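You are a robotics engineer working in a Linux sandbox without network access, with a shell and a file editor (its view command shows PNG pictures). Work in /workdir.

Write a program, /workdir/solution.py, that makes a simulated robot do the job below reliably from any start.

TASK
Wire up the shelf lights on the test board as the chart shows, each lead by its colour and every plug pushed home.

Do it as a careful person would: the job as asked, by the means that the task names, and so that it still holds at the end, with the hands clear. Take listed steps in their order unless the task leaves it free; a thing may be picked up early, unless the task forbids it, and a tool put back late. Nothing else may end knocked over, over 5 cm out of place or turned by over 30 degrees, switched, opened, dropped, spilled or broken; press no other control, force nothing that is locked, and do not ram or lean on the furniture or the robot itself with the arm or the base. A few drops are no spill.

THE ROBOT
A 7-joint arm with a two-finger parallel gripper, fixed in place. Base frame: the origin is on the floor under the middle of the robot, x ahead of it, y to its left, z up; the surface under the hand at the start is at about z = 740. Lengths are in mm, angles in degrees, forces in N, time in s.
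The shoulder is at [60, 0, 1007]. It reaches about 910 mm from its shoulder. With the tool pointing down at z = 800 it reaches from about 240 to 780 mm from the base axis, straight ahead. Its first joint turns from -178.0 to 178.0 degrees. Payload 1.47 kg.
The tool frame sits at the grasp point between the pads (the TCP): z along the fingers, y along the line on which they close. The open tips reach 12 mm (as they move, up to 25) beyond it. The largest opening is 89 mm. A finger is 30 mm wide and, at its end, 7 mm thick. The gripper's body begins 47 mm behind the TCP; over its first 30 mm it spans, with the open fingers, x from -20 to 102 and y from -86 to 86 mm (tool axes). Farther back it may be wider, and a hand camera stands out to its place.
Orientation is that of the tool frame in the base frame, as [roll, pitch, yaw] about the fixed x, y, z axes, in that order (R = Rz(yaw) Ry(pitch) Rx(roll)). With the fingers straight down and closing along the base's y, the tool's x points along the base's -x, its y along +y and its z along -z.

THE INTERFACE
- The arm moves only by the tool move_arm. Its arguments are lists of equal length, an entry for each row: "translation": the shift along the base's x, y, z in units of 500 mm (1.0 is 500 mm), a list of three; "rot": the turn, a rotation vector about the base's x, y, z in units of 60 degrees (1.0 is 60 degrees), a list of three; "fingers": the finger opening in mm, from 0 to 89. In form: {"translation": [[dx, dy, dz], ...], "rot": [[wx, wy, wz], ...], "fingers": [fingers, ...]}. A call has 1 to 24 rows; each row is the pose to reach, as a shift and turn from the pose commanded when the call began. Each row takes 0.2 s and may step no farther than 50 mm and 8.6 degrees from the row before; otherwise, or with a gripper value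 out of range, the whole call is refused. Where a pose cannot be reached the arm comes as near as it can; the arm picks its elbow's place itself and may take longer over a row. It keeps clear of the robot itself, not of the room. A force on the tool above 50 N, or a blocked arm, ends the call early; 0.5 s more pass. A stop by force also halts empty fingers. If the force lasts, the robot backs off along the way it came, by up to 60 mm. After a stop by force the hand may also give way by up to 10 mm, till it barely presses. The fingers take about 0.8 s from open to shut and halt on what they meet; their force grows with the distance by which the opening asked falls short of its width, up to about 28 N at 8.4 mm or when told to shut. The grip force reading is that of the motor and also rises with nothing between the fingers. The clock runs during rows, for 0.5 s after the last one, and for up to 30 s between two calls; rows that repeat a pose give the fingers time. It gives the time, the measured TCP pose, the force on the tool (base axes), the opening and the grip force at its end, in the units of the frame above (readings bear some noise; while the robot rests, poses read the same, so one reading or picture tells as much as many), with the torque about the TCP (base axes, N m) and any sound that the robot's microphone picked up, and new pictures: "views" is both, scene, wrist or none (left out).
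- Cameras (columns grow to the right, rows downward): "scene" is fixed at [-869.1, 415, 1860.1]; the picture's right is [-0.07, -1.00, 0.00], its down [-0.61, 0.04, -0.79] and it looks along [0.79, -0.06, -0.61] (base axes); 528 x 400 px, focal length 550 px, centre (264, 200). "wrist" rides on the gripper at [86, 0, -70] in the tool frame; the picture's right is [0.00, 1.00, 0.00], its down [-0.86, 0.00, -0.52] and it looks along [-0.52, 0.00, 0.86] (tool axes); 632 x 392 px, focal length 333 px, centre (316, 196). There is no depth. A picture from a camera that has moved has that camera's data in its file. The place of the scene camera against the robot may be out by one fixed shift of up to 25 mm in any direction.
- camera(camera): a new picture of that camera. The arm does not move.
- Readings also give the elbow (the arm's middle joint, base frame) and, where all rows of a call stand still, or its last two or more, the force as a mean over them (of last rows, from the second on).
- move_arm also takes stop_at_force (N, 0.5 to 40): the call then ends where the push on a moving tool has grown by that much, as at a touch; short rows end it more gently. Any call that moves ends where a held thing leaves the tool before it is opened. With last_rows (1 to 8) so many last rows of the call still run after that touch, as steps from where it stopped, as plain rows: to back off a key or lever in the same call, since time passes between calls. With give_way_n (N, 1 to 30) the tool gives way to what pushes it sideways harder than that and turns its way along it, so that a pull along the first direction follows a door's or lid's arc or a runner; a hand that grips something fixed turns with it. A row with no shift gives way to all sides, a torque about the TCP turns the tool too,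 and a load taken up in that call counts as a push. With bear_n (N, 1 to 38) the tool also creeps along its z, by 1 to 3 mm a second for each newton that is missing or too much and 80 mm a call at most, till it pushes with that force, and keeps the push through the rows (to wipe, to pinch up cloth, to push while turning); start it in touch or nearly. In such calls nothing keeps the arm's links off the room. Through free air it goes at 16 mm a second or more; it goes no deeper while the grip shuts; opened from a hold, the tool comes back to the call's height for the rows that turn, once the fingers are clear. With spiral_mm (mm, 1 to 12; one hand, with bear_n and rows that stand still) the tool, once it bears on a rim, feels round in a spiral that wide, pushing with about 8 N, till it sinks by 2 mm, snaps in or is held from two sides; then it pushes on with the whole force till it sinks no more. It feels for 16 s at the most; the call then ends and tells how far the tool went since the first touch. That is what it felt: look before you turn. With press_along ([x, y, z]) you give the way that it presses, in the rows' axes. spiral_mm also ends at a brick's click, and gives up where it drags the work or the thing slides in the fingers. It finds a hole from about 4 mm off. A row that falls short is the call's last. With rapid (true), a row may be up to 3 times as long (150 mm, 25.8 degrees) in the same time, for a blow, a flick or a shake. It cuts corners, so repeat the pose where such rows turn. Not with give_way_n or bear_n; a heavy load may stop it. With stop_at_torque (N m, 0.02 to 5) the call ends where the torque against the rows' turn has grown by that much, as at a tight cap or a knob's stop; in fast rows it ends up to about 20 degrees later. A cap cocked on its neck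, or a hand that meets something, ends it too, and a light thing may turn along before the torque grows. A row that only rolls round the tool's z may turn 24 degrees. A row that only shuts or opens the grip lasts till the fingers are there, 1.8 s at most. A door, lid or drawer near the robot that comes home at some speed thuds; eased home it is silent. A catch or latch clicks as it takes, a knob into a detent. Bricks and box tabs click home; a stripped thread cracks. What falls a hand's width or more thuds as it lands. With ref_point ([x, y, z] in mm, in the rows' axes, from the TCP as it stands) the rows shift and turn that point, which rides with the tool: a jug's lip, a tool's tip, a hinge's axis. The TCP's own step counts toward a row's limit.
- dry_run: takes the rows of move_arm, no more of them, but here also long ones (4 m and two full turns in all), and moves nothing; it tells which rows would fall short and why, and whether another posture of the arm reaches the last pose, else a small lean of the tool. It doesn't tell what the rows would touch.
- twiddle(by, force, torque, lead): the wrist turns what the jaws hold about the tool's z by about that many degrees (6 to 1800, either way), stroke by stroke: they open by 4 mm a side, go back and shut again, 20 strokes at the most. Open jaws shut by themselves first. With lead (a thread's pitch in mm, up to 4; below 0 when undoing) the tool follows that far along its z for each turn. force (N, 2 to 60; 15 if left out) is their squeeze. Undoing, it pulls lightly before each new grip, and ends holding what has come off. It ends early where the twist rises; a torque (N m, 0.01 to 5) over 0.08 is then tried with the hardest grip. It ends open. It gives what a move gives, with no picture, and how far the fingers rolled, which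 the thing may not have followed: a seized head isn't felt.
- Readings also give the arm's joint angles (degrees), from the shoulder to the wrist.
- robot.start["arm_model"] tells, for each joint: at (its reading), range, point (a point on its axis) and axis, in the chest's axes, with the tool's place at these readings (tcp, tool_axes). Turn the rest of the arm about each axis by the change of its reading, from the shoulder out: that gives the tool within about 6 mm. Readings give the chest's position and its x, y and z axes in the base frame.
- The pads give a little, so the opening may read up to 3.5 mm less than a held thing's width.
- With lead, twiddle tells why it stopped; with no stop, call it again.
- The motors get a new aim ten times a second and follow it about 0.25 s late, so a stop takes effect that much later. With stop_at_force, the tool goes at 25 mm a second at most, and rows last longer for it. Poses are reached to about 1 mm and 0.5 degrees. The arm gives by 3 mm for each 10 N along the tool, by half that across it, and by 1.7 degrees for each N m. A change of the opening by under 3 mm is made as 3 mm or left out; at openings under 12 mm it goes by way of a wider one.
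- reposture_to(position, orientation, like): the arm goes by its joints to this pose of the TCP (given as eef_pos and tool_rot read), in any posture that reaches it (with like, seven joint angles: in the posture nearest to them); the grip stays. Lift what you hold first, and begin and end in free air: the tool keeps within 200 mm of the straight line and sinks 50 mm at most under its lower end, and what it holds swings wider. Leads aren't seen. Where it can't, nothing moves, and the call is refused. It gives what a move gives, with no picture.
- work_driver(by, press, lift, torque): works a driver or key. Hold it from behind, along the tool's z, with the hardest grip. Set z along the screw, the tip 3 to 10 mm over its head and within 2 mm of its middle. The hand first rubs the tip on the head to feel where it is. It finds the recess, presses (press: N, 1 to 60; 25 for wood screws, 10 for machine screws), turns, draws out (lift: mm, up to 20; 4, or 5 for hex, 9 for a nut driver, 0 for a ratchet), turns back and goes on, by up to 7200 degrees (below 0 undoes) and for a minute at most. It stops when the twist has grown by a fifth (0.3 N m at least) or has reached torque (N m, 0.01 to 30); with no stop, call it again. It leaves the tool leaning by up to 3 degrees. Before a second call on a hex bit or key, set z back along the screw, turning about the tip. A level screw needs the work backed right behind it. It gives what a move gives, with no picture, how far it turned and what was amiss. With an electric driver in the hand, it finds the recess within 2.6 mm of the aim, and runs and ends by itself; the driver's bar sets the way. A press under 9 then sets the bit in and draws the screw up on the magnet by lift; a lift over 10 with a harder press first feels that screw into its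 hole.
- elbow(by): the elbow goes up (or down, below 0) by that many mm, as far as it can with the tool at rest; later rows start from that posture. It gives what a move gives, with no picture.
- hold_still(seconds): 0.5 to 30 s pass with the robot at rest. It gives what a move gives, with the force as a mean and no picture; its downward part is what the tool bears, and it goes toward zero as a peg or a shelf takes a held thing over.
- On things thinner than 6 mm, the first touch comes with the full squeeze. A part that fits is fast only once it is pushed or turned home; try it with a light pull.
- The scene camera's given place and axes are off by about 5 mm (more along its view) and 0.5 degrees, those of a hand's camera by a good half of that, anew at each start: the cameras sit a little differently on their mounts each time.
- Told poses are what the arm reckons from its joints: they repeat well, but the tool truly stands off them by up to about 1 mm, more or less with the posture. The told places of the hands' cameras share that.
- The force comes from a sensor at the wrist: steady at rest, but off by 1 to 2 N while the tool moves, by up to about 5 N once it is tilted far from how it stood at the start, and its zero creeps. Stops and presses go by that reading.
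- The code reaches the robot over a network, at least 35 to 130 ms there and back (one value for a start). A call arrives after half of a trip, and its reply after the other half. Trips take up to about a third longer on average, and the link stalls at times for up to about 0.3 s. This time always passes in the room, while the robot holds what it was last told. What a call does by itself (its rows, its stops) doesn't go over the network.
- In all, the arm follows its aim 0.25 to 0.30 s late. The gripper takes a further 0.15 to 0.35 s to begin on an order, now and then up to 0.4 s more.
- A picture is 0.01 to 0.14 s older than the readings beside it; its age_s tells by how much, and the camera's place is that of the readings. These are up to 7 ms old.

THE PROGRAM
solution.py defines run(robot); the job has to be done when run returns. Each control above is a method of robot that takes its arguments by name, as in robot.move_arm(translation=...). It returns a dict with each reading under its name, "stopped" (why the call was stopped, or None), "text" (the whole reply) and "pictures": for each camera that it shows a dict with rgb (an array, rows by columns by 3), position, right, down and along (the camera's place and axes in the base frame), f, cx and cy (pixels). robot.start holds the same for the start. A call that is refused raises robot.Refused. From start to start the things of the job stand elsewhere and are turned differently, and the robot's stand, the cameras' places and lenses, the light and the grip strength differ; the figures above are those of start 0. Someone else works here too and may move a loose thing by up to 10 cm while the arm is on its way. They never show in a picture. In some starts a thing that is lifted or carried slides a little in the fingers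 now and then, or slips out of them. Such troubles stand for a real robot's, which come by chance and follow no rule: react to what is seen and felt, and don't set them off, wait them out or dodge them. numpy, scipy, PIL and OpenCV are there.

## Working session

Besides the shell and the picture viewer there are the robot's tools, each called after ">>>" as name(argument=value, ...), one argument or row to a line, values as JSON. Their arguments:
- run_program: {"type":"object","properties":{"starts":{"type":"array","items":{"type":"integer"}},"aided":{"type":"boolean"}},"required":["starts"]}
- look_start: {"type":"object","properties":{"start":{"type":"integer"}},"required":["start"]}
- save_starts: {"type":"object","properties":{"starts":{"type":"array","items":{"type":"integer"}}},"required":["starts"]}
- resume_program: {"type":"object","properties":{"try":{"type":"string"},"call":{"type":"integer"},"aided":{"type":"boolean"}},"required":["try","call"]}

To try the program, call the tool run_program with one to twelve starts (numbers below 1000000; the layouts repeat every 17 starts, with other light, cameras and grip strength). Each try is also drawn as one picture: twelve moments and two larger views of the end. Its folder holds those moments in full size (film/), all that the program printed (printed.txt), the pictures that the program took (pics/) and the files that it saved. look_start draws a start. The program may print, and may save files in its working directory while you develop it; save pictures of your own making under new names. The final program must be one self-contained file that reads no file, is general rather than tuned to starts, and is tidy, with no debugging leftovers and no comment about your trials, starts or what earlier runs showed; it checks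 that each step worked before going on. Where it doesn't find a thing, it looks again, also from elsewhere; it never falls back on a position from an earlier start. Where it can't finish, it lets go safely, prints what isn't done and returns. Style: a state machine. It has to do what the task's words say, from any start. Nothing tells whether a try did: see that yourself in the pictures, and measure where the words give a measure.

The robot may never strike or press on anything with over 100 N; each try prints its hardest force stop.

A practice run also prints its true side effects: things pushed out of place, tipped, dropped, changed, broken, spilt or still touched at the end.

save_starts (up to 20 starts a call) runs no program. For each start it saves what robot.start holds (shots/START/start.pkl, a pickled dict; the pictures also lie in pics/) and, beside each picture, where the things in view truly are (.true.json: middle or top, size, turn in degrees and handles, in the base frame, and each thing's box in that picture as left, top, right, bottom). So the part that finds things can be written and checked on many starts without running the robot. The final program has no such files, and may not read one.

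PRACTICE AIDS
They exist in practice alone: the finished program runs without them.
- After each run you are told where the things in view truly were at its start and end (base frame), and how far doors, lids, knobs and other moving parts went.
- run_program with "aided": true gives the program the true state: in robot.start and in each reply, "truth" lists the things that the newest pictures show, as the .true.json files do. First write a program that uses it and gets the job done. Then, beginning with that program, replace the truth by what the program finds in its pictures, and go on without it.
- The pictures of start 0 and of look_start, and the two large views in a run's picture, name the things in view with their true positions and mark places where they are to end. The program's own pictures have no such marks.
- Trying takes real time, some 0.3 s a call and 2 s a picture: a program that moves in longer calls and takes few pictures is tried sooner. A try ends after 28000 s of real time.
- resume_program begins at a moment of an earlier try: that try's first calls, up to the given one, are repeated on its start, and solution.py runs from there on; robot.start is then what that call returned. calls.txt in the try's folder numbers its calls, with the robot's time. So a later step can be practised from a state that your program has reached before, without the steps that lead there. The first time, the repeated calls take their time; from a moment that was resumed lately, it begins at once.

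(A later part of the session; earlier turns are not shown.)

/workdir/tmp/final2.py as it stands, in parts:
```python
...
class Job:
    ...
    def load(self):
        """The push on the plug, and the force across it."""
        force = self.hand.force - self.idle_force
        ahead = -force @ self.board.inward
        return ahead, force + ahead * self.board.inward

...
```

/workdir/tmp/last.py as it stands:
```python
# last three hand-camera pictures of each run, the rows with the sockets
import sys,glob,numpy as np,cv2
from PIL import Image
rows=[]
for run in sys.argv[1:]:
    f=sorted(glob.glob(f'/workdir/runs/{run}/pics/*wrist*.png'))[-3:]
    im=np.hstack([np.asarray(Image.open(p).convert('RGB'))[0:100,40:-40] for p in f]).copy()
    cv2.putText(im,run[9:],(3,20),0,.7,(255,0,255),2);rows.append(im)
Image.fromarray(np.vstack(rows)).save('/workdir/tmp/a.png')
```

>>> run_program(
  starts=[92,93,94,95,96,97,98,99,100,101],
)

```text
start 92: the program ran to its end; ended at 899 s after 524 calls; force stops 0; side effects: none; picture: runs/020_start92/film.png
truly, at the start (base frame, mm): red lead middle [382.0, -117.0, 742.0]; red plug middle [470.0, -45.0, 746.0], turned -67.0 degrees; red plug middle [495.0, -103.0, 746.0], turned -67.0 degrees; yellow lead middle [379.0, 104.0, 742.0]; yellow plug middle [493.0, 106.0, 746.0], turned -105.0 degrees; yellow plug middle [476.0, 44.0, 746.0], turned -105.0 degrees; blue lead middle [296.0, -441.0, 742.0]; blue plug middle [388.0, -374.0, 746.0], turned -70.0 degrees; blue plug middle [410.0, -433.0, 746.0], turned -70.0 degrees; green lead middle [396.0, -596.0, 742.0]; green plug middle [501.0, -550.0, 746.0], turned -82.0 degrees; green plug middle [509.0, -613.0, 746.0], turned -82.0 degrees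; black lead middle [355.0, -223.0, 742.0]; black plug middle [465.0, -194.0, 746.0], turned -91.0 degrees; black plug middle [463.0, -258.0, 746.0], turned -91.0 degrees; short divider middle [515.0, 213.0, 767.0], turned 0.0 degrees
truly, at the end (base frame, mm): red lead middle [453.0, -58.0, 760.0]; red plug middle [551.0, 40.0, 784.0], turned -90.0 degrees; red plug middle [551.0, -155.0, 784.0], turned -90.0 degrees; yellow lead middle [463.0, -136.0, 767.0]; yellow plug middle [551.0, -205.0, 784.0], turned -90.0 degrees; yellow plug middle [551.0, -65.0, 784.0], turned -90.0 degrees; blue lead middle [451.0, -346.0, 762.0]; blue plug middle [551.0, -255.0, 784.0], turned -90.0 degrees; blue plug middle [551.0, -440.0, 784.0], turned -90.0 degrees; green lead middle [447.0, -418.0, 762.0]; green plug middle [551.0, -348.0, 784.0], turned -90.0 degrees; green plug middle [551.0, -490.0, 784.0], turned -90.0 degrees; black lead middle [446.0, -591.0, 760.0]; black plug middle [551.0, -540.0, 784.0], turned -90.0 degrees; black plug middle [551.0, -625.0, 784.0], turned -90.0 degrees; short divider middle [515.0, 213.0, 767.0], turned 0.0 degrees
10 of 10 plugs are home.

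start 93: the program ran to its end; ended at 963 s after 526 calls; force stops 0; side effects: none; picture: runs/020_start93/film.png
truly, at the start (base frame, mm): red lead middle [400.0, 12.0, 742.0]; red plug middle [505.0, 55.0, 746.0], turned -84.0 degrees; red plug middle [512.0, -8.0, 746.0], turned -84.0 degrees; yellow lead middle [276.0, 43.0, 740.0]; yellow plug middle [359.0, 121.0, 746.0], turned -63.0 degrees; yellow plug middle [386.0, 65.0, 747.0], turned -62.0 degrees; blue lead middle [391.0, -357.0, 742.0]; blue plug middle [498.0, -319.0, 746.0], turned -87.0 degrees; blue plug middle [502.0, -383.0, 746.0], turned -87.0 degrees; green lead middle [397.0, -466.0, 742.0]; green plug middle [507.0, -495.0, 746.0], turned -121.0 degrees; green plug middle [474.0, -550.0, 746.0], turned -121.0 degrees; black lead middle [370.0, -256.0, 742.0]; black plug middle [460.0, -186.0, 746.0], turned -68.0 degrees; black plug middle [484.0, -246.0, 746.0], turned -68.0 degrees
truly, at the end (base frame, mm): red lead middle [453.0, 42.0, 761.0]; red plug middle [551.0, 140.0, 784.0], turned -90.0 degrees; red plug middle [551.0, -55.0, 784.0], turned -90.0 degrees; yellow lead middle [448.0, -31.0, 761.0]; yellow plug middle [551.0, 35.0, 784.0], turned -90.0 degrees; yellow plug middle [551.0, -105.0, 784.0], turned -90.0 degrees; blue lead middle [455.0, -255.0, 765.0]; blue plug middle [551.0, -340.0, 784.0], turned 90.0 degrees; blue plug middle [551.0, -155.0, 784.0], turned -90.0 degrees; green plug middle [551.0, -390.0, 783.0], turned -89.0 degrees; black plug middle [551.0, -525.0, 784.0], turned -90.0 degrees; black plug middle [551.0, -440.0, 784.0], turned -90.0 degrees; short divider middle [515.0, 313.0, 767.0], turned 0.0 degrees; short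 divider middle [515.0, 355.0, 767.0], turned 0.0 degrees; slotted block middle [515.0, 355.0, 749.0], turned -90.0 degrees; short divider middle [515.0, 397.0, 767.0], turned 0.0 degrees
10 of 10 plugs are home.

start 94: the program ran to its end; ended at 1030 s after 538 calls; force stops 0; side effects: none; picture: runs/020_start94/film.png
truly, at the start (base frame, mm): red lead middle [306.0, 312.0, 742.0]; red plug middle [390.0, 396.0, 746.0], turned -72.0 degrees; red plug middle [410.0, 335.0, 746.0], turned -72.0 degrees; yellow lead middle [198.0, 294.0, 742.0]; yellow plug middle [222.0, 405.0, 746.0], turned -28.0 degrees; yellow plug middle [277.0, 375.0, 746.0], turned -28.0 degrees; blue lead middle [426.0, 73.0, 743.0]; blue plug middle [527.0, 129.0, 746.0], turned -71.0 degrees; blue plug middle [539.0, 65.0, 746.0], turned -78.0 degrees; green lead middle [613.0, 32.0, 742.0]; green plug middle [657.0, 137.0, 746.0], turned -39.0 degrees; green plug middle [707.0, 97.0, 746.0], turned -39.0 degrees; black lead middle [439.0, 157.0, 742.0]; black plug middle [464.0, 269.0, 746.0], turned -26.0 degrees; black plug middle [519.0, 238.0, 746.0], turned -30.0 degrees; short divider middle [178.0, 621.0, 767.0], turned 45.0 degrees
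truly, at the end (base frame, mm): red lead middle [331.0, 380.0, 761.0]; red plug middle [325.0, 523.0, 784.0], turned -45.0 degrees; red plug middle [464.0, 386.0, 784.0], turned -45.0 degrees; yellow lead middle [385.0, 322.0, 771.0]; yellow plug middle [499.0, 351.0, 784.0], turned 136.0 degrees; yellow plug middle [400.0, 449.0, 784.0], turned -45.0 degrees; blue lead middle [529.0, 181.0, 760.0]; blue plug middle [535.0, 315.0, 784.0], turned -45.0 degrees; blue plug middle [665.0, 185.0, 784.0], turned -45.0 degrees; green lead middle [586.0, 123.0, 769.0]; green plug middle [701.0, 149.0, 784.0], turned 136.0 degrees; green plug middle [600.0, 250.0, 784.0], turned -45.0 degrees; black lead middle [688.0, 12.0, 760.0]; black plug middle [736.0, 114.0, 784.0], turned -45.0 degrees; black plug middle [796.0, 54.0, 784.0], turned -45.0 degrees; short divider middle [178.0, 621.0, 767.0], turned 45.0 degrees
Setback with the black lead: a closer look did not show the plug as expected.
10 of 10 plugs are home.

start 95: the program ran to its end; ended at 1138 s after 576 calls; force stops 0; side effects: none; picture: runs/020_start95/film.png
truly, at the start (base frame, mm): red lead middle [343.0, 267.0, 742.0]; red plug middle [367.0, 379.0, 746.0], turned -28.0 degrees; red plug middle [424.0, 348.0, 746.0], turned -28.0 degrees; yellow lead middle [193.0, 477.0, 742.0]; yellow plug middle [287.0, 543.0, 746.0], turned -71.0 degrees; yellow plug middle [307.0, 482.0, 746.0], turned -71.0 degrees; blue lead middle [374.0, 131.0, 737.0]; blue plug middle [438.0, 225.0, 747.0], turned -51.0 degrees; blue plug middle [478.0, 176.0, 746.0], turned -50.0 degrees; green lead middle [556.0, 30.0, 742.0]; green plug middle [652.0, 90.0, 746.0], turned -74.0 degrees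; green plug middle [670.0, 29.0, 746.0], turned -74.0 degrees; black lead middle [415.0, 229.0, 744.0]; black plug middle [463.0, 321.0, 746.0], turned -54.0 degrees; black plug middle [501.0, 269.0, 746.0], turned -54.0 degrees
truly, at the end (base frame, mm): red lead middle [333.0, 454.0, 766.0]; red plug middle [464.0, 457.0, 784.0], turned 136.0 degrees; red plug middle [326.0, 595.0, 784.0], turned -45.0 degrees; yellow lead middle [377.0, 396.0, 762.0]; yellow plug middle [400.0, 521.0, 784.0], turned -45.0 degrees; yellow plug middle [499.0, 422.0, 784.0], turned -45.0 degrees; blue lead middle [529.0, 252.0, 760.0]; blue plug middle [535.0, 386.0, 784.0], turned -45.0 degrees; blue plug middle [665.0, 255.0, 784.0], turned -45.0 degrees; green lead middle [576.0, 197.0, 761.0]; green plug middle [601.0, 320.0, 784.0], turned -45.0 degrees; green plug middle [701.0, 220.0, 784.0], turned -45.0 degrees; black lead middle [687.0, 101.0, 767.0]; black plug middle [736.0, 185.0, 784.0], turned 134.0 degrees; short divider middle [178.0, 692.0, 767.0], turned 45.0 degrees; slotted block middle [148.0, 721.0, 749.0], turned -45.0 degrees
Setback with the yellow lead: the plug did not click, and it did not come away with the fingers.
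Setback with the yellow lead: the plug was not home.
10 of 10 plugs are home.

start 96: the program ran to its end; ended at 965 s after 496 calls; force stops 0; side effects: none; picture: runs/020_start96/film.png
truly, at the start (base frame, mm): red lead middle [229.0, 320.0, 743.0]; red plug middle [324.0, 384.0, 746.0], turned -69.0 degrees; red plug middle [343.0, 323.0, 746.0], turned -72.0 degrees; yellow lead middle [186.0, 391.0, 743.0]; yellow plug middle [168.0, 503.0, 746.0], turned -6.0 degrees; yellow plug middle [232.0, 497.0, 746.0], turned -8.0 degrees; blue lead middle [484.0, 44.0, 742.0]; blue plug middle [525.0, 151.0, 746.0], turned -37.0 degrees; blue plug middle [576.0, 112.0, 746.0], turned -37.0 degrees; green lead middle [604.0, 37.0, 742.0]; green plug middle [641.0, 145.0, 746.0], turned -36.0 degrees; green plug middle [693.0, 107.0, 746.0], turned -36.0 degrees; black lead middle [415.0, 178.0, 742.0]; black plug middle [411.0, 292.0, 746.0], turned -14.0 degrees; black plug middle [473.0, 276.0, 746.0], turned -14.0 degrees
truly, at the end (base frame, mm): red lead middle [290.0, 421.0, 761.0]; red plug middle [291.0, 559.0, 784.0], turned -45.0 degrees; red plug middle [429.0, 422.0, 784.0], turned -45.0 degrees; yellow lead middle [341.0, 363.0, 760.0]; yellow plug middle [365.0, 485.0, 784.0], turned -45.0 degrees; yellow plug middle [464.0, 386.0, 785.0], turned -45.0 degrees; blue lead middle [494.0, 215.0, 761.0]; blue plug middle [499.0, 351.0, 784.0], turned -45.0 degrees; blue plug middle [630.0, 220.0, 784.0], turned -45.0 degrees; green lead middle [541.0, 162.0, 762.0]; green plug middle [565.0, 285.0, 784.0], turned -45.0 degrees; green plug middle [665.0, 185.0, 784.0], turned -45.0 degrees; black lead middle [666.0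, 48.0, 764.0]; black plug middle [761.0, 89.0, 784.0], turned -45.0 degrees; black plug middle [701.0, 149.0, 784.0], turned -45.0 degrees; wiring chart middle [720.0, 515.0, 873.0], turned -40.0 degrees
10 of 10 plugs are home.

start 97: the program ran to its end; ended at 951 s after 508 calls; force stops 0; side effects: none; picture: runs/020_start97/film.png
truly, at the start (base frame, mm): red lead middle [347.0, 298.0, 745.0]; red plug middle [425.0, 383.0, 746.0], turned -59.0 degrees; red plug middle [457.0, 326.0, 746.0], turned -60.0 degrees; yellow lead middle [247.0, 329.0, 743.0]; yellow plug middle [246.0, 444.0, 746.0], turned -16.0 degrees; yellow plug middle [305.0, 424.0, 746.0], turned -15.0 degrees; blue lead middle [587.0, 115.0, 742.0]; blue plug middle [680.0, 181.0, 746.0], turned -71.0 degrees; blue plug middle [701.0, 120.0, 746.0], turned -71.0 degrees; green lead middle [580.0, -23.0, 742.0]; green plug middle [656.0, 61.0, 746.0], turned -58.0 degrees; green plug middle [689.0, 8.0, 746.0], turned -58.0 degrees; black lead middle [495.0, 182.0, 742.0]; black plug middle [519.0, 294.0, 746.0], turned -28.0 degrees; black plug middle [575.0, 264.0, 746.0], turned -28.0 degrees
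truly, at the end (base frame, mm): red lead middle [359.0, 421.0, 761.0]; red plug middle [361.0, 559.0, 784.0], turned -45.0 degrees; red plug middle [498.0, 421.0, 784.0], turned -45.0 degrees; yellow lead middle [420.0, 357.0, 769.0]; yellow plug middle [535.0, 386.0, 784.0], turned 135.0 degrees; yellow plug middle [436.0, 485.0, 784.0], turned -45.0 degrees; blue lead middle [564.0, 215.0, 761.0]; blue plug middle [570.0, 351.0, 784.0], turned -45.0 degrees; blue plug middle [701.0, 220.0, 784.0], turned -45.0 degrees; green lead middle [611.0, 162.0, 762.0]; green plug middle [636.0, 285.0, 784.0], turned -45.0 degrees; green plug middle [736.0, 185.0, 784.0], turned -45.0 degrees; black lead middle [741.0, 47.0, 760.0]; black plug middle [832.0, 89.0, 784.0], turned -45.0 degrees; black plug middle [772.0, 149.0, 784.0], turned -45.0 degrees
10 of 10 plugs are home.

start 98: the program ran to its end; ended at 1010 s after 532 calls; force stops 0; side effects: none; picture: runs/020_start98/film.png
truly, at the start (base frame, mm): red lead middle [293.0, 287.0, 742.0]; red plug middle [390.0, 346.0, 746.0], turned -75.0 degrees; red plug middle [407.0, 284.0, 746.0], turned -75.0 degrees; yellow lead middle [185.0, 391.0, 742.0]; yellow plug middle [277.0, 459.0, 746.0], turned -70.0 degrees; yellow plug middle [299.0, 399.0, 746.0], turned -70.0 degrees; blue lead middle [536.0, 44.0, 742.0]; blue plug middle [582.0, 148.0, 746.0], turned -40.0 degrees; blue plug middle [631.0, 107.0, 746.0], turned -40.0 degrees; green lead middle [657.0, -25.0, 742.0]; green plug middle [682.0, 87.0, 746.0], turned -29.0 degrees; green plug middle [738.0, 56.0, 746.0], turned -29.0 degrees; black lead middle [487.0, 130.0, 742.0]; black plug middle [514.0, 241.0, 746.0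], turned -30.0 degrees; black plug middle [569.0, 209.0, 746.0], turned -30.0 degrees
truly, at the end (base frame, mm): red lead middle [325.0, 386.0, 761.0]; red plug middle [326.0, 524.0, 784.0], turned -45.0 degrees; red plug middle [464.0, 386.0, 784.0], turned -45.0 degrees; yellow lead middle [384.0, 323.0, 768.0]; yellow plug middle [499.0, 351.0, 784.0], turned 135.0 degrees; yellow plug middle [400.0, 450.0, 784.0], turned -45.0 degrees; blue lead middle [530.0, 179.0, 761.0]; blue plug middle [535.0, 315.0, 784.0], turned -45.0 degrees; blue plug middle [665.0, 185.0, 784.0], turned -45.0 degrees; green lead middle [574.0, 130.0, 760.0]; green plug middle [600.0, 250.0, 784.0], turned -45.0 degrees; green plug middle [701.0, 149.0, 784.0], turned -45.0 degrees; black lead middle [696.0, 6.0, 760.0]; black plug middle [736.0, 114.0, 784.0], turned -45.0 degrees; black plug middle [796.0, 54.0, 784.0], turned -45.0 degrees; short divider middle [178.0, 621.0, 767.0], turned 45.0 degrees
10 of 10 plugs are home.

start 99: the program ran to its end; ended at 1234 s after 653 calls; force stops 0; side effects: none; picture: runs/020_start99/film.png
truly, at the start (base frame, mm): red lead middle [352.0, 48.0, 743.0]; red plug middle [458.0, 49.0, 746.0], turned -110.0 degrees; red plug middle [455.0, -17.0, 746.0], turned -106.0 degrees; yellow lead middle [327.0, 138.0, 744.0]; yellow plug middle [446.0, 150.0, 746.0], turned -96.0 degrees; yellow plug middle [423.0, 90.0, 746.0], turned -97.0 degrees; blue lead middle [386.0, -221.0, 743.0]; blue plug middle [485.0, -267.0, 747.0], turned -129.0 degrees; blue plug middle [451.0, -320.0, 746.0], turned -128.0 degrees; green lead middle [395.0, -408.0, 742.0]; green plug middle [506.0, -434.0, 746.0],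 turned -120.0 degrees; green plug middle [474.0, -490.0, 746.0], turned -120.0 degrees; black lead middle [409.0, -202.0, 744.0]; black plug middle [508.0, -146.0, 746.0], turned -81.0 degrees; black plug middle [523.0, -210.0, 746.0], turned -76.0 degrees; wiring chart middle [804.0, -237.0, 873.0], turned -97.0 degrees
truly, at the end (base frame, mm): red lead middle [453.0, 40.0, 761.0]; red plug middle [550.0, 140.0, 784.0], turned -90.0 degrees; red plug middle [551.0, -55.0, 784.0], turned -90.0 degrees; yellow lead middle [447.0, -36.0, 761.0]; yellow plug middle [551.0, 35.0, 784.0], turned -90.0 degrees; yellow plug middle [551.0, -105.0, 784.0], turned -90.0 degrees; blue lead middle [453.0, -248.0, 760.0]; blue plug middle [551.0, -155.0, 785.0], turned -90.0 degrees; blue plug middle [551.0, -340.0, 784.0], turned -90.0 degrees; green lead middle [447.0, -317.0, 762.0]; green plug middle [551.0, -248.0, 784.0], turned -90.0 degrees; green plug middle [551.0, -390.0, 784.0], turned -90.0 degrees; black lead middle [449.0, -477.0, 773.0]; black plug middle [551.0, -525.0, 784.0], turned -90.0 degrees; black plug middle [551.0, -440.0, 784.0], turned 90.0 degrees; short divider middle [515.0, 313.0, 767.0], turned 0.0 degrees
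Setback with the black lead: the plug slipped out of the fingers.
Setback with the blue lead: the plug did not click.
10 of 10 plugs are home.

start 100: the program ran to its end; ended at 914 s after 521 calls; force stops 0; side effects: none; picture: runs/020_start100/film.png
truly, at the start (base frame, mm): red lead middle [330.0, -1.0, 742.0]; red plug middle [444.0, -3.0, 746.0], turned -107.0 degrees; red plug middle [425.0, -64.0, 746.0], turned -107.0 degrees; yellow lead middle [406.0, 298.0, 742.0]; yellow plug middle [512.0, 256.0, 746.0], turned -128.0 degrees; yellow plug middle [473.0, 206.0, 746.0], turned -128.0 degrees; blue lead middle [330.0, -307.0, 744.0]; blue plug middle [408.0, -223.0, 746.0], turned -56.0 degrees; blue plug middle [440.0, -276.0, 746.0], turned -61.0 degrees; green lead middle [353.0, -333.0, 742.0]; green plug middle [465.0, -354.0, 746.0], turned -117.0 degrees; green plug middle [437.0, -411.0, 746.0], turned -114.0 degrees; black lead middle [397.0, -220.0, 742.0]; black plug middle [492.0, -158.0, 746.0], turned -73.0 degrees; black plug middle [511.0, -219.0, 746.0], turned -73.0 degrees; short divider middle [515.0, 363.0, 767.0], turned 0.0 degrees
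truly, at the end (base frame, mm): red lead middle [452.0, 93.0, 760.0]; red plug middle [551.0, 190.0, 784.0], turned -90.0 degrees; red plug middle [551.0, -5.0, 784.0], turned -90.0 degrees; yellow lead middle [462.0, 16.0, 766.0]; yellow plug middle [551.0, -55.0, 784.0], turned -90.0 degrees; yellow plug middle [551.0, 85.0, 784.0], turned -89.0 degrees; blue lead middle [453.0, -196.0, 759.0]; blue plug middle [551.0, -105.0, 784.0], turned -90.0 degrees; blue plug middle [551.0, -290.0, 784.0], turned -90.0 degrees; green lead middle [447.0, -268.0, 762.0]; green plug middle [551.0, -198.0, 784.0], turned -90.0 degrees; green plug middle [551.0, -340.0, 784.0], turned -90.0 degrees; black lead middle [457.0, -423.0, 760.0]; black plug middle [551.0, -475.0, 784.0], turned -90.0 degrees; black plug middle [551.0, -390.0, 784.0], turned -90.0 degrees; short divider middle [515.0, 363.0, 767.0], turned 0.0 degrees
10 of 10 plugs are home.

start 101: the program ran to its end; ended at 1073 s after 577 calls; force stops 0; side effects: none; picture: runs/020_start101/film.png
truly, at the start (base frame, mm): red lead middle [364.0, -182.0, 745.0]; red plug middle [442.0, -105.0, 746.0], turned -58.0 degrees; red plug middle [479.0, -156.0, 746.0], turned -69.0 degrees; yellow lead middle [407.0, 38.0, 742.0]; yellow plug middle [513.0, 79.0, 746.0], turned -85.0 degrees; yellow plug middle [519.0, 15.0, 746.0], turned -85.0 degrees; blue lead middle [355.0, -388.0, 742.0]; blue plug middle [469.0, -395.0, 746.0], turned -110.0 degrees; blue plug middle [447.0, -455.0, 746.0], turned -110.0 degrees; green lead middle [275.0, -406.0, 741.0]; green plug middle [389.0, -401.0, 746.0], turned -104.0 degrees; green plug middle [374.0, -463.0, 746.0], turned -104.0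 degrees; black lead middle [363.0, -201.0, 742.0]; black plug middle [484.0, -226.0, 746.0], turned -113.0 degrees; black plug middle [437.0, -275.0, 746.0], turned -113.0 degrees; wiring chart middle [817.0, -267.0, 873.0], turned -87.0 degrees
truly, at the end (base frame, mm): red lead middle [456.0, -15.0, 765.0]; red plug middle [551.0, -105.0, 784.0], turned 90.0 degrees; red plug middle [551.0, 90.0, 784.0], turned -90.0 degrees; yellow lead middle [447.0, -85.0, 762.0]; yellow plug middle [551.0, -15.0, 784.0], turned -90.0 degrees; yellow plug middle [551.0, -155.0, 784.0], turned -90.0 degrees; blue lead middle [451.0, -297.0, 761.0]; blue plug middle [551.0, -205.0, 784.0], turned -90.0 degrees; blue plug middle [551.0, -390.0, 784.0], turned -90.0 degrees; green lead middle [448.0, -366.0, 760.0]; green plug middle [551.0, -298.0, 784.0], turned -90.0 degrees; green plug middle [551.0, -440.0, 784.0], turned -90.0 degrees; black lead middle [446.0, -539.0, 760.0]; black plug middle [551.0, -490.0, 784.0], turned -90.0 degrees; black plug middle [551.0, -575.0, 784.0], turned -90.0 degrees; short divider middle [515.0, 263.0, 767.0], turned 0.0 degrees
10 of 10 plugs are home.
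```

```bash
cd /workdir; python tmp/last.py 020_start92 020_start93 020_start94 020_start95 020_start96 020_start97 020_start98 020_start99 020_start100 020_start101; python tmp/gap.py 020_start93 020_start95; grep -il "fall\|thud" runs/019*/printed.txt runs/020*/printed.txt; cmp solution.py tmp/final2.py && cmp solution.py runs/020_start101/solution.py && echo same
```

```text
020_start93 [[-0.1, 0.1], [-0.4, 0.0, -0.0, 2.6, 0.6], [-1.0, 0.1, -0.1, 0.6]]
020_start95 [[5.3, -0.1, 0.0], [-1.2, 7.0, -1.0, 0.6, 0.0], [-0.7, -0.3, 0.3, 1.0]]
same
```

View /workdir/tmp/a.png

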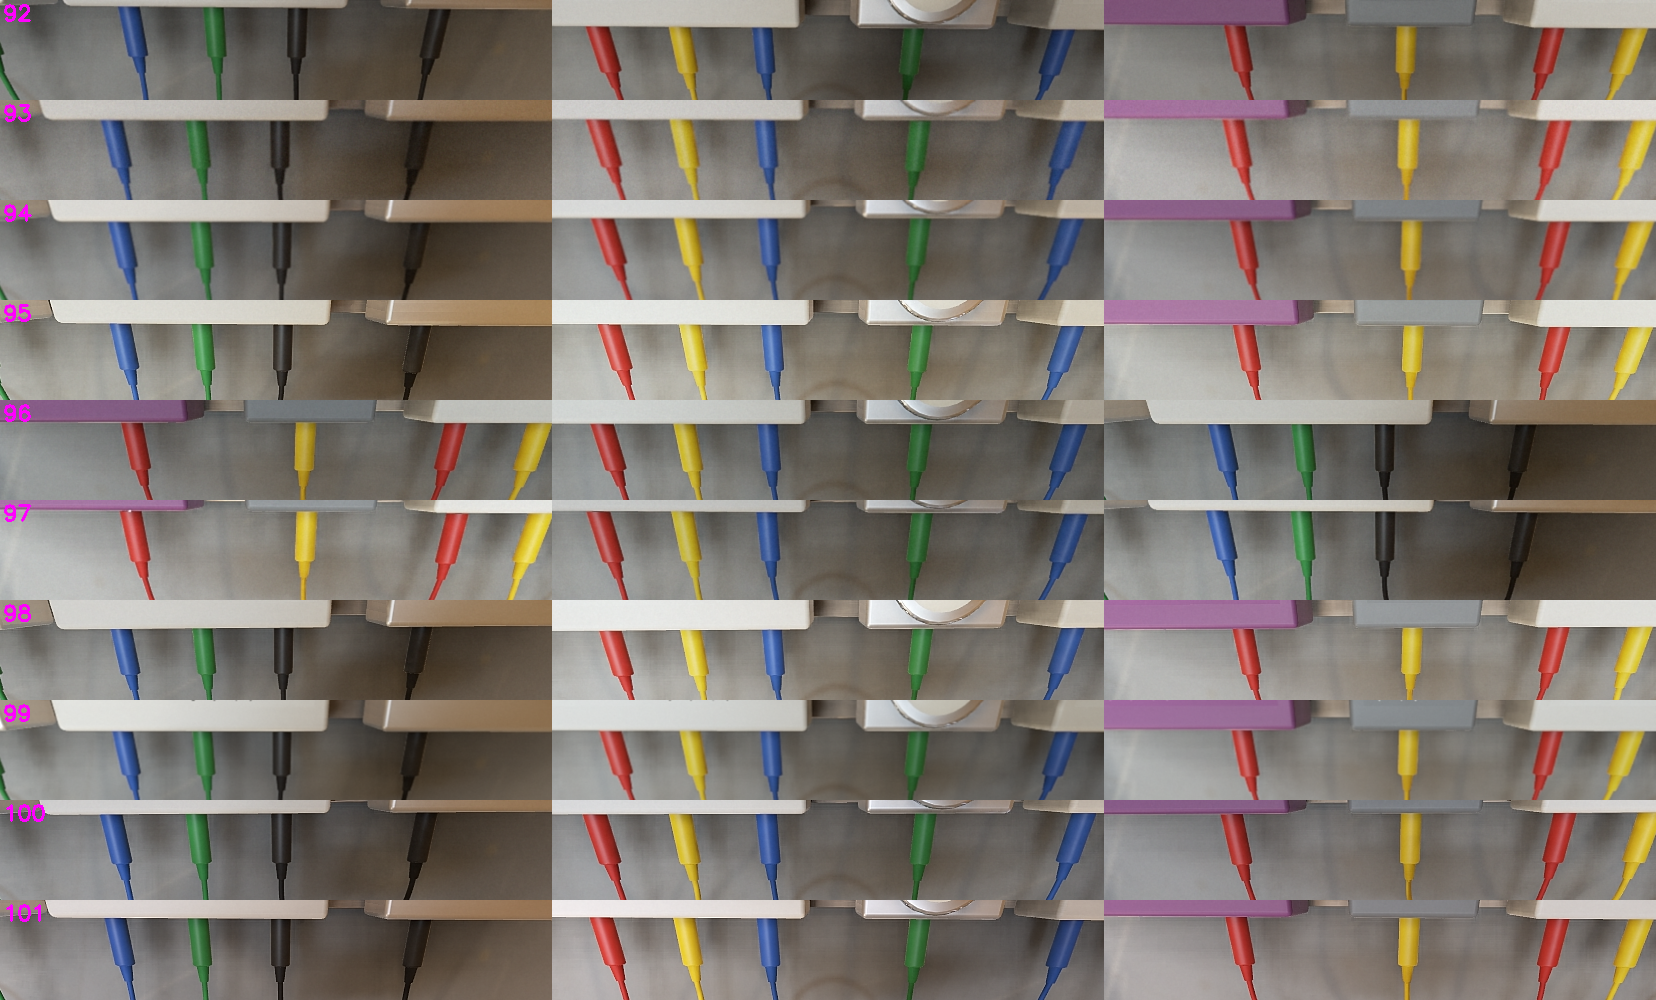

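View /workdir/runs/020_start99/film.png

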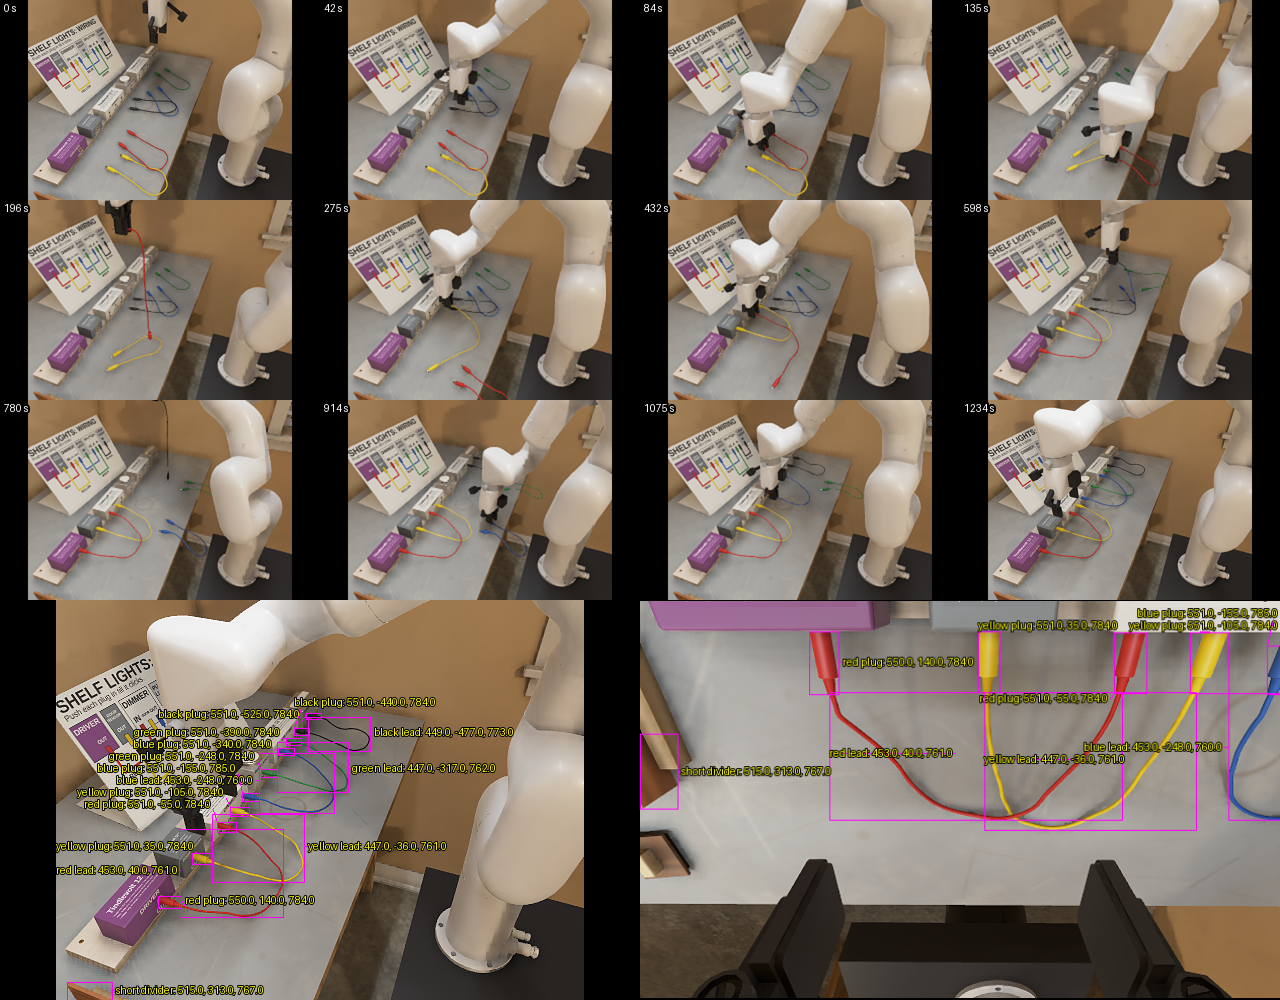

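```bash
cd /workdir && python - <<'E'
import glob,numpy as np,cv2
from PIL import Image
rows=[]
for run,k,x0,x1 in [('020_start93',-2,230,580),('020_start95',-3,210,560)]:
    p=sorted(glob.glob(f'/workdir/runs/{run}/pics/*wrist*.png'))[k]
    im=np.asarray(Image.open(p).convert('RGB'))[0:100,x0:x1]
    im=(255*(im/255.)**0.65).astype(np.uint8)
    im=cv2.resize(im,None,fx=4,fy=4,interpolation=cv2.INTER_CUBIC)
    for y in range(0,400,40): cv2.line(im,(0,y),(14,y),(255,0,255),1)
    cv2.putText(im,run[9:],(20,24),0,.8,(255,0,255),2);rows.append(im)
Image.fromarray(np.vstack(rows)).save('/workdir/tmp/a.png')
E
cmp solution.py tmp/final2.py && python -m py_compile solution.py && echo final-in-place
```

```text
final-in-place
```

View /workdir/tmp/a.png

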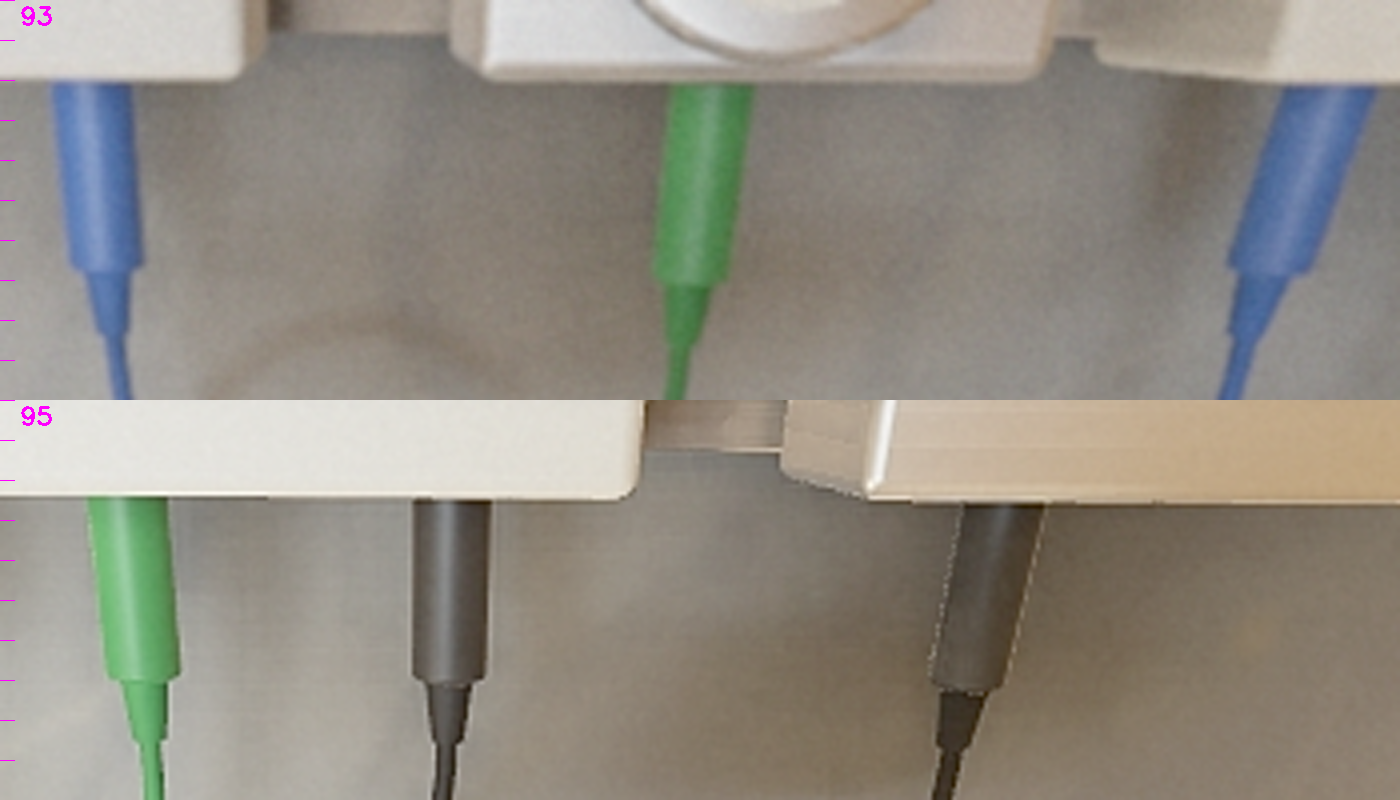

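```bash
cd /workdir && tail -9 runs/020_start93/calls.txt && cat > solution.py <<'E'
def run(robot):
    for t in robot.start.get("truth", []):
        if "plug" in str(t):
            print(t)
    r = robot.camera(camera="wrist")
    print("again")
    for t in r.get("truth", []):
        if "plug" in str(t):
            print(t)
E
```

```text
518 950.2 s move_arm
519 952.1 s move_arm
520 956.4 s move_arm
521 957.7 s move_arm
522 957.9 s camera
523 960.1 s move_arm
524 960.2 s camera
525 962.5 s move_arm
526 962.6 s camera
```

>>> resume_program(
  try="020_start93",
  call=524,
  aided=true,
)

```text
start 93: the program ran to its end; ended at 960 s after 1 calls; force stops 0; side effects: none; picture: runs/021_start93/film.png
truly, at the start (base frame, mm): red lead middle [400.0, 12.0, 742.0]; red plug middle [505.0, 55.0, 746.0], turned -84.0 degrees; red plug middle [512.0, -8.0, 746.0], turned -84.0 degrees; yellow lead middle [276.0, 43.0, 740.0]; yellow plug middle [359.0, 121.0, 746.0], turned -63.0 degrees; yellow plug middle [386.0, 65.0, 747.0], turned -62.0 degrees; blue lead middle [391.0, -357.0, 742.0]; blue plug middle [498.0, -319.0, 746.0], turned -87.0 degrees; blue plug middle [502.0, -383.0, 746.0], turned -87.0 degrees; green lead middle [397.0, -466.0, 742.0]; green plug middle [507.0, -495.0, 746.0], turned -121.0 degrees; green plug middle [474.0, -550.0, 746.0], turned -121.0 degrees; black lead middle [370.0, -256.0, 742.0]; black plug middle [460.0, -186.0, 746.0], turned -68.0 degrees; black plug middle [484.0, -246.0, 746.0], turned -68.0 degrees
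truly, at the end (base frame, mm): red lead middle [453.0, 42.0, 761.0]; red plug middle [551.0, 140.0, 784.0], turned -90.0 degrees; red plug middle [551.0, -55.0, 784.0], turned -90.0 degrees; yellow lead middle [448.0, -31.0, 761.0]; yellow plug middle [551.0, 35.0, 784.0], turned -90.0 degrees; yellow plug middle [551.0, -105.0, 784.0], turned -90.0 degrees; blue lead middle [455.0, -255.0, 765.0]; blue plug middle [551.0, -340.0, 784.0], turned 90.0 degrees; blue plug middle [551.0, -155.0, 784.0], turned -90.0 degrees; green lead middle [446.0, -318.0, 761.0]; green plug middle [550.0, -248.0, 784.0], turned -90.0 degrees; green plug middle [551.0, -390.0, 783.0], turned -89.0 degrees; black lead middle [455.0, -485.0, 763.0]; wiring chart middle [820.0, -224.0, 873.0], turned -83.0 degrees
: [551.0, 35.0, 784.0], 'size': [12.0, 12.0, 48.0], 'yaw': -90.0, 'tilt': 89, 'foot_top_z': [777.0, 792.0]}
{'name': 'yellow plug', 'centre': [551.0, -105.0, 784.0], 'size': [12.0, 12.0, 48.0], 'yaw': -90.0, 'tilt': 89, 'foot_top_z': [778.0, 791.0]}
{'name': 'blue plug', 'centre': [551.0, -340.0, 784.0], 'size': [12.0, 12.0, 48.0], 'yaw': 90.0, 'tilt': 90, 'foot_top_z': [775.0, 793.0]}
{'name': 'blue plug', 'centre': [551.0, -155.0, 784.0], 'size': [12.0, 12.0, 48.0], 'yaw': -90.0, 'tilt': 91, 'foot_top_z': [777.0, 791.0]}
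{'name': 'green plug', 'centre': [550.0, -248.0, 784.0], 'size': [12.0, 12.0, 48.0], 'yaw': -90.0, 'tilt': 91, 'foot_top_z': [777.0, 790.0]}
{'name': 'green plug', 'centre': [551.0, -390.0, 783.0], 'size': [12.0, 12.0, 48.0], 'yaw': -89.0, 'tilt': 93, 'foot_top_z': [775.0, 791.0]}
{'name': 'black plug', 'centre': [551.0, -525.0, 784.0], 'size': [12.0, 12.0, 48.0], 'yaw': -90.0, 'tilt': 90, 'foot_top_z': [776.0, 791.0]}
{'name': 'black plug', 'centre': [551.0, -440.0, 784.0], 'size': [12.0, 12.0, 48.0], 'yaw': -90.0, 'tilt': 91, 'foot_top_z': [777.0, 791.0]}
again
{'name': 'red plug', 'centre': [551.0, 140.0, 784.0], 'size': [12.0, 12.0, 48.0], 'yaw': -90.0, 'tilt': 90, 'foot_top_z': [777.0, 791.0]}
{'name': 'red plug', 'centre': [551.0, -55.0, 784.0], 'size': [12.0, 12.0, 48.0], 'yaw': -90.0, 'tilt': 91, 'foot_top_z': [777.0, 790.0]}
{'name': 'yellow plug', 'centre': [551.0, 35.0, 784.0], 'size': [12.0, 12.0, 48.0], 'yaw': -90.0, 'tilt': 89, 'foot_top_z': [777.0, 792.0]}
{'name': 'yellow plug', 'centre': [551.0, -105.0, 784.0], 'size': [12.0, 12.0, 48.0], 'yaw': -90.0, 'tilt': 89, 'foot_top_z': [778.0, 791.0]}
{'name': 'blue plug', 'centre': [551.0, -340.0, 784.0], 'size': [12.0, 12.0, 48.0], 'yaw': 90.0, 'tilt': 90, 'foot_top_z': [775.0, 793.0]}
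{'name': 'blue plug', 'centre': [551.0, -155.0, 784.0], 'size': [12.0, 12.0, 48.0], 'yaw': -90.0, 'tilt': 91, 'foot_top_z': [777.0, 791.0]}
{'name': 'green plug', 'centre': [550.0, -248.0, 784.0], 'size': [12.0, 12.0, 48.0], 'yaw': -90.0, 'tilt': 91, 'foot_top_z': [777.0, 790.0]}
{'name': 'green plug', 'centre': [551.0, -390.0, 783.0], 'size': [12.0, 12.0, 48.0], 'yaw': -89.0, 'tilt': 93, 'foot_top_z': [775.0, 791.0]}
{'name': 'black plug', 'centre': [551.0, -525.0, 784.0], 'size': [12.0, 12.0, 48.0], 'yaw': -90.0, 'tilt': 90, 'foot_top_z': [776.0, 791.0]}
{'name': 'black plug', 'centre': [551.0, -440.0, 784.0], 'size': [12.0, 12.0, 48.0], 'yaw': -90.0, 'tilt': 91, 'foot_top_z': [777.0, 791.0]}
```

```bash
cd /workdir && cp tmp/final2.py solution.py && python - <<'E'
import glob,json,numpy as np,cv2
from PIL import Image
run='020_start93'
crops=[]
for p in sorted(glob.glob(f'/workdir/runs/{run}/pics/*wrist*.png')):
    c=json.load(open(p[:-4]+'.json'))
    P=np.array(c['position'])
    if abs(P[1]+192)<15 and P[2]>990:
        n=p.split('/')[-1][:3]
        print(n,np.round(P,1),end='; ')
        im=np.asarray(Image.open(p).convert('RGB'))[5:95,230:440]
        im=cv2.resize(im,None,fx=2.6,fy=2.6,interpolation=cv2.INTER_CUBIC)
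        cv2.putText(im,n,(200,24),0,.8,(255,0,255),2);crops.append(im)
crops=crops[-9:]
while len(crops)%3: crops.append(0*crops[0])
Image.fromarray(np.vstack([np.hstack(crops[i:i+3]) for i in range(0,len(crops),3)])).save('tmp/a.png')
E
cat tmp/calls.py; cat tmp/load.py; cat build.sh; cat src/dev.py; sed -n 227,380p solution.py
```

```text
025 [ 577.4 -193.6 1009.8]; 041 [ 386.  -195.1 1108.1]; 046 [ 577.5 -192.5 1010.5]; 086 [ 576.8 -193.7 1009.5]; 133 [ 577.3 -193.1 1009.7]; 176 [ 576.8 -193.3 1009.4]; 225 [ 576.8 -192.7 1009.6]; 270 [ 577.  -193.1 1010.8]; 291 [ 576.9 -193.1 1010.7]; 313 [ 577.2 -192.8 1010.5]; 363 [ 576.3 -193.6 1010.5]; 401 [ 577.  -194.  1009.7]; 440 [ 577.6 -192.3 1009.3]; 483 [ 578.6 -192.8 1010.7]; 531 [ 577.2 -193.6 1010.1]; 576 [ 577.2 -193.1 1010.4]; import sys;sys.path.insert(0,'/workdir/tmp')
from load import *
S=lib();run=sys.argv[1];b,m=pickle.load(open(f'/workdir/runs/{run}/board.pkl','rb'));B=S.Board(**b)
want=set(eval('np.r_['+sys.argv[2].replace('~',':')+']'));M=np.array([B.left,-B.inward,S.UP]);t0=0
def loc(p): return (M@np.array(p)+[-B.middle,B.distance,-B.table]).round(1).tolist()
for n,name,opt,r in log(run):
    if 'eef_pos' not in r: continue
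    if n in want:
        p,a=S.measured_pose(r);e=S.rotation_vector(S.tool_axes(B.yaw).T@a).round(1).tolist()
        ex=[l[:75] for l in r['text'].split('\n') if l.startswith(('heard','stopped','the tool','row','fell'))]
        tr=[(t['name'][:3],loc(t['centre'])) for t in r.get('truth',[]) if t['name'].endswith('plug') and np.linalg.norm(np.array(t['centre'])-p)<40] if r.get('pictures') else ''
        print(n,round(r['clock']-t0,1),loc(p),e,'F',(M@r.get('mean force',r['ft_force'])).round(0).tolist(),'w',r['width'],r['grip_force'],*[f'{k}={v}' for k,v in opt.items() if k in('bear_n','stop_at_force')],*ex,tr)
    t0=r['clock']
import pickle,sys,numpy as np,cv2,glob,os
sys.path.insert(0,'/workdir')
def log(run):
    f=open(f'/workdir/runs/{run}/log.pkl','rb');L=[]
    while True:
        try: L.append(pickle.load(f))
        except Exception: return L
def readings(run):
    out=[];last=None
    for n,name,opt,r in log(run):
        if 'eef_pos' in r: last=r
        else: r=dict(last,**{k:v for k,v in r.items() if k in('pictures','truth')})
        if 'wrist' in (r.get('pictures') or {}): out.append((n,r))
    return out
def sheet(L,out='/workdir/tmp/a.png',c=3,scale=1):
    L=[np.clip(i,0,255).astype(np.uint8) for i in L]
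    L=[np.dstack([i]*3) if i.ndim==2 else i for i in L]
    h=max(i.shape[0] for i in L);w=max(i.shape[1] for i in L)
    G=np.zeros((h*((len(L)+c-1)//c),w*c,3),np.uint8)
    for k,i in enumerate(L): G[k//c*h:k//c*h+i.shape[0],k%c*w:k%c*w+i.shape[1]]=i
    if scale!=1: G=cv2.resize(G,None,fx=scale,fy=scale,interpolation=cv2.INTER_AREA if scale<1 else cv2.INTER_CUBIC)
    cv2.imwrite(out,G[...,::-1])
def lib(pat='[a-w]_*.py'):
    import types
    S=types.ModuleType('S');sys.modules['S']=S
    exec(compile(''.join(open(f).read() for f in sorted(glob.glob('/workdir/src/'+pat))),'lib','exec'),S.__dict__); return S
#!/bin/bash
cd /workdir
if [ "$1" = final ]; then cat src/[a-w]_*.py | grep -v '# dev$' > solution.py; python - <<'P'
s=open('/workdir/solution.py').read().rstrip()+'\n';open('/workdir/solution.py','w').write(s)
P
else cat src/[a-w]_*.py src/dev.py > solution.py; fi
python -m py_compile solution.py && wc -l solution.py


# ---- development shim (not in the final program) ----
import pickle as _pickle, time as _time, traceback as _tb
_STD=('clock','eef_pos','tool_rot','ft_force','wrist_torque','width','grip_force','joint','elbow','chest')
class _Spy:
    def __init__(s,robot):
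        s._r=robot; s.start=robot.start; s.Refused=robot.Refused; s.n=0
        s.f=open('log.pkl','wb'); s.t=open('trace.txt','w'); _pickle.dump((0,'start',{},robot.start),s.f)
    def __getattr__(s,name):
        fn=getattr(s._r,name)
        def call(**k):
            r=fn(**k); s.n+=1
            opt={a:b for a,b in k.items() if a not in('translation','rot','fingers')}
            _pickle.dump((s.n,name,opt,r),s.f); s.f.flush()
            ex=[l[:110] for l in r.get('text','').split('\n') if not l.startswith(_STD)]
            print(s.n,name,r.get('clock'),r.get('eef_pos'),r.get('tool_rot'),'F',r.get('ft_force'),'w',r.get('width'),'J',[int(j) for j in r.get('joint angles',[])],opt,ex,file=s.t,flush=True)
            return r
        return call
_run=run
def run(robot):
    global _spy
    _spy=_Spy(robot)
    _run(_spy)
def trace(*a):
    print('   #',*a,file=_spy.t,flush=True)
class Hand:
    """Moves the tool and keeps track of the commanded pose."""

    def __init__(self, robot):
        self.robot = robot
        self.reading = robot.start
        self.opening = WIDE_OPEN
        self.mount = np.zeros(6)
        self.sounds = []
        self.shoulder = (np.array(robot.start["chest position"])
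                         + np.array(robot.start["arm_model"]["point"][0]))
        self.adopt_measured_pose()

    def adopt_measured_pose(self):
        self.place, self.axes = self.measured

    @property
    def measured(self):
        return measured_pose(self.reading)

    @property
    def width(self):
        return self.reading["width"]

    @property
    def force(self):
        return np.array(self.reading["ft_force"], float)

    def bearing(self, point):
        return angle_of(point - self.shoulder)

    def _wrist(self, place, axes):
        """Where the wrist is at this pose, seen from the shoulder."""
        arm = place - TOOL_LENGTH * axes[:, 2] - self.shoulder
        return arm - WRIST_OFFSET * unit(arm - (arm @ axes[:, 2]) * axes[:, 2])

    def excess_reach(self, place, axes):
        """By how much this pose lies beyond the arm's reach."""
        return np.linalg.norm(self._wrist(place, axes)) - ARM_SPAN

    def within_reach(self, place, axes, spare=15.0):
        """The place, drawn toward the shoulder as far as needed."""
        inward = -heading(self.bearing(place))
        while self.excess_reach(place, axes) > -spare:
            place = place + 2.0 * inward
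        return place

    def _swing(self, place, axes):
        """The turn about the vertical to these axes that the last joint allows."""
        joint = self.reading["joint angles"][6]
        now = angle_of(self.axes[:, 1])
        swing = wrap(angle_of(axes[:, 1]) - now)
        travel = wrap(self.bearing(place) - self.bearing(self.place))
        return swing + 360.0 * round((joint + travel - swing) / 360.0)

    def move(self, place=None, axes=None, opening=None, step=40.0, settle=0, look=False,
             **options):
        """Go straight to a pose. Returns False if the move ended early."""
        place = self.place if place is None else np.array(place, float)
        axes = self.axes if axes is None else axes
        self.opening = self.opening if opening is None else opening
        origin, first = self.place, self.axes
        swing = self._swing(place, axes)
        lean = rotation_vector(turn_about(UP, -swing) @ axes @ first.T)
        count = int(np.ceil(max(np.linalg.norm(place - origin) / step,
                                np.hypot(abs(swing) + abs(lean[2]), np.linalg.norm(lean)) / 8.0,
                                1.0)))
        shares = list(np.arange(1, count + 1) / count) + [1.0] * settle
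        path = [(origin + s * (place - origin),
                 turn_about(UP, s * swing) @ turn_about(lean, s) @ first) for s in shares]
        for begin in range(0, len(path), 20):
            rows = path[begin:begin + 20]
            if look and begin + 20 >= len(path):
                options["views"] = "wrist"
            self._note(self.robot.move_arm(
                translation=[((p - self.place) / 500.0).tolist() for p, _ in rows],
                rot=[(rotation_vector(a @ self.axes.T) / 60.0).tolist() for _, a in rows],
                fingers=[float(self.opening)] * len(rows), **options))
            self.place, self.axes = rows[-1]
            if self.reading["stopped"] or self._astray():
                self.adopt_measured_pose()
            if self.reading["stopped"]:
                return False
        return True

    def _astray(self):
        """Whether the tool rests, with no load, somewhere else than it was sent."""
        place, axes = self.measured
        return np.linalg.norm(self.force) < 3.0 and (
            np.linalg.norm(place - self.place) > 3.0
            or np.linalg.norm(rotation_vector(axes @ self.axes.T)) > 0.8)

    def aim(self, place, axes, **options):
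        """Go to a pose, then make up for what the arm falls short of it. False if it met something."""
        if not self.move(place, axes, settle=1, **options):
            return False
        for _ in range(2):
            error = place - self.measured[0]
            if np.linalg.norm(error) > 0.5 and not self.move(self.place + error, axes, settle=1, **options):
                return False
        return True

    def _easy_posture(self, place, axes):
        """Joint angles for about this pose, with the elbow up and the forearm not rolled."""
        wrist = self._wrist(place, axes)
        span = min(np.linalg.norm(wrist), ARM_SPAN)
        at_shoulder, at_wrist = (np.degrees(np.arccos((near ** 2 + span ** 2 - far ** 2) / (2 * near * span)))
                                 for near, far in itertools.permutations((UPPER_ARM, FOREARM)))
        bearing = self.bearing(place)
        raised = np.degrees(np.arccos(wrist[2] / np.linalg.norm(wrist))) - at_shoulder - SHOULDER_ZERO
        bent = at_shoulder + at_wrist + ELBOW_ZERO
        lean = np.degrees(np.arcsin(axes[:, 2] @ heading(bearing)))
        return [bearing, raised, 0.0, bent, 0.0, 180.0 - raised - bent - lean,
                wrap(bearing - angle_of(axes[:, 1]) - 90.0)]

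    def travel(self, place, axes):
        """Take the empty hand to a pose high in free air, in an easy posture."""
        like = self._easy_posture(place, axes)
        if abs(self._swing(place, axes)) < 60.0:
            self.move(place, axes, WIDE_OPEN, settle=1)
            if np.abs(np.subtract(like, self.reading["joint angles"])).max() < 20.0:
                return
        elif self.opening < WIDE_OPEN:
            self.move(opening=WIDE_OPEN)
        try:
            self._note(self.robot.reposture_to(
                position=place.tolist(), like=[float(joint) for joint in like],
                orientation=Rotation.from_matrix(axes).as_euler("xyz", degrees=True).tolist()))
            self.adopt_measured_pose()
        except self.robot.Refused:
            self.move(place, axes, WIDE_OPEN, settle=1)

    def _note(self, reading):
        self.reading = reading
        sounds = [line for line in reading["text"].splitlines() if line.startswith("heard")]
        if any("thud" in sound for sound in sounds):
            print("Heard something fall.")
        self.sounds += sounds

    def view(self):
        """The picture from where the hand stands."""
        if "wrist" not in (self.reading.get("pictures") or {}):
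            self.reading = dict(self.reading, pictures=self.robot.camera(camera="wrist")["pictures"])
        return View(self.reading, self.mount)

    def look_from(self, place, axes):
        self.travel(self.within_reach(place, axes), axes)
        return self.view()


# --------------------------------------------------------------------------
# Finding the sockets
# --------------------------------------------------------------------------
```

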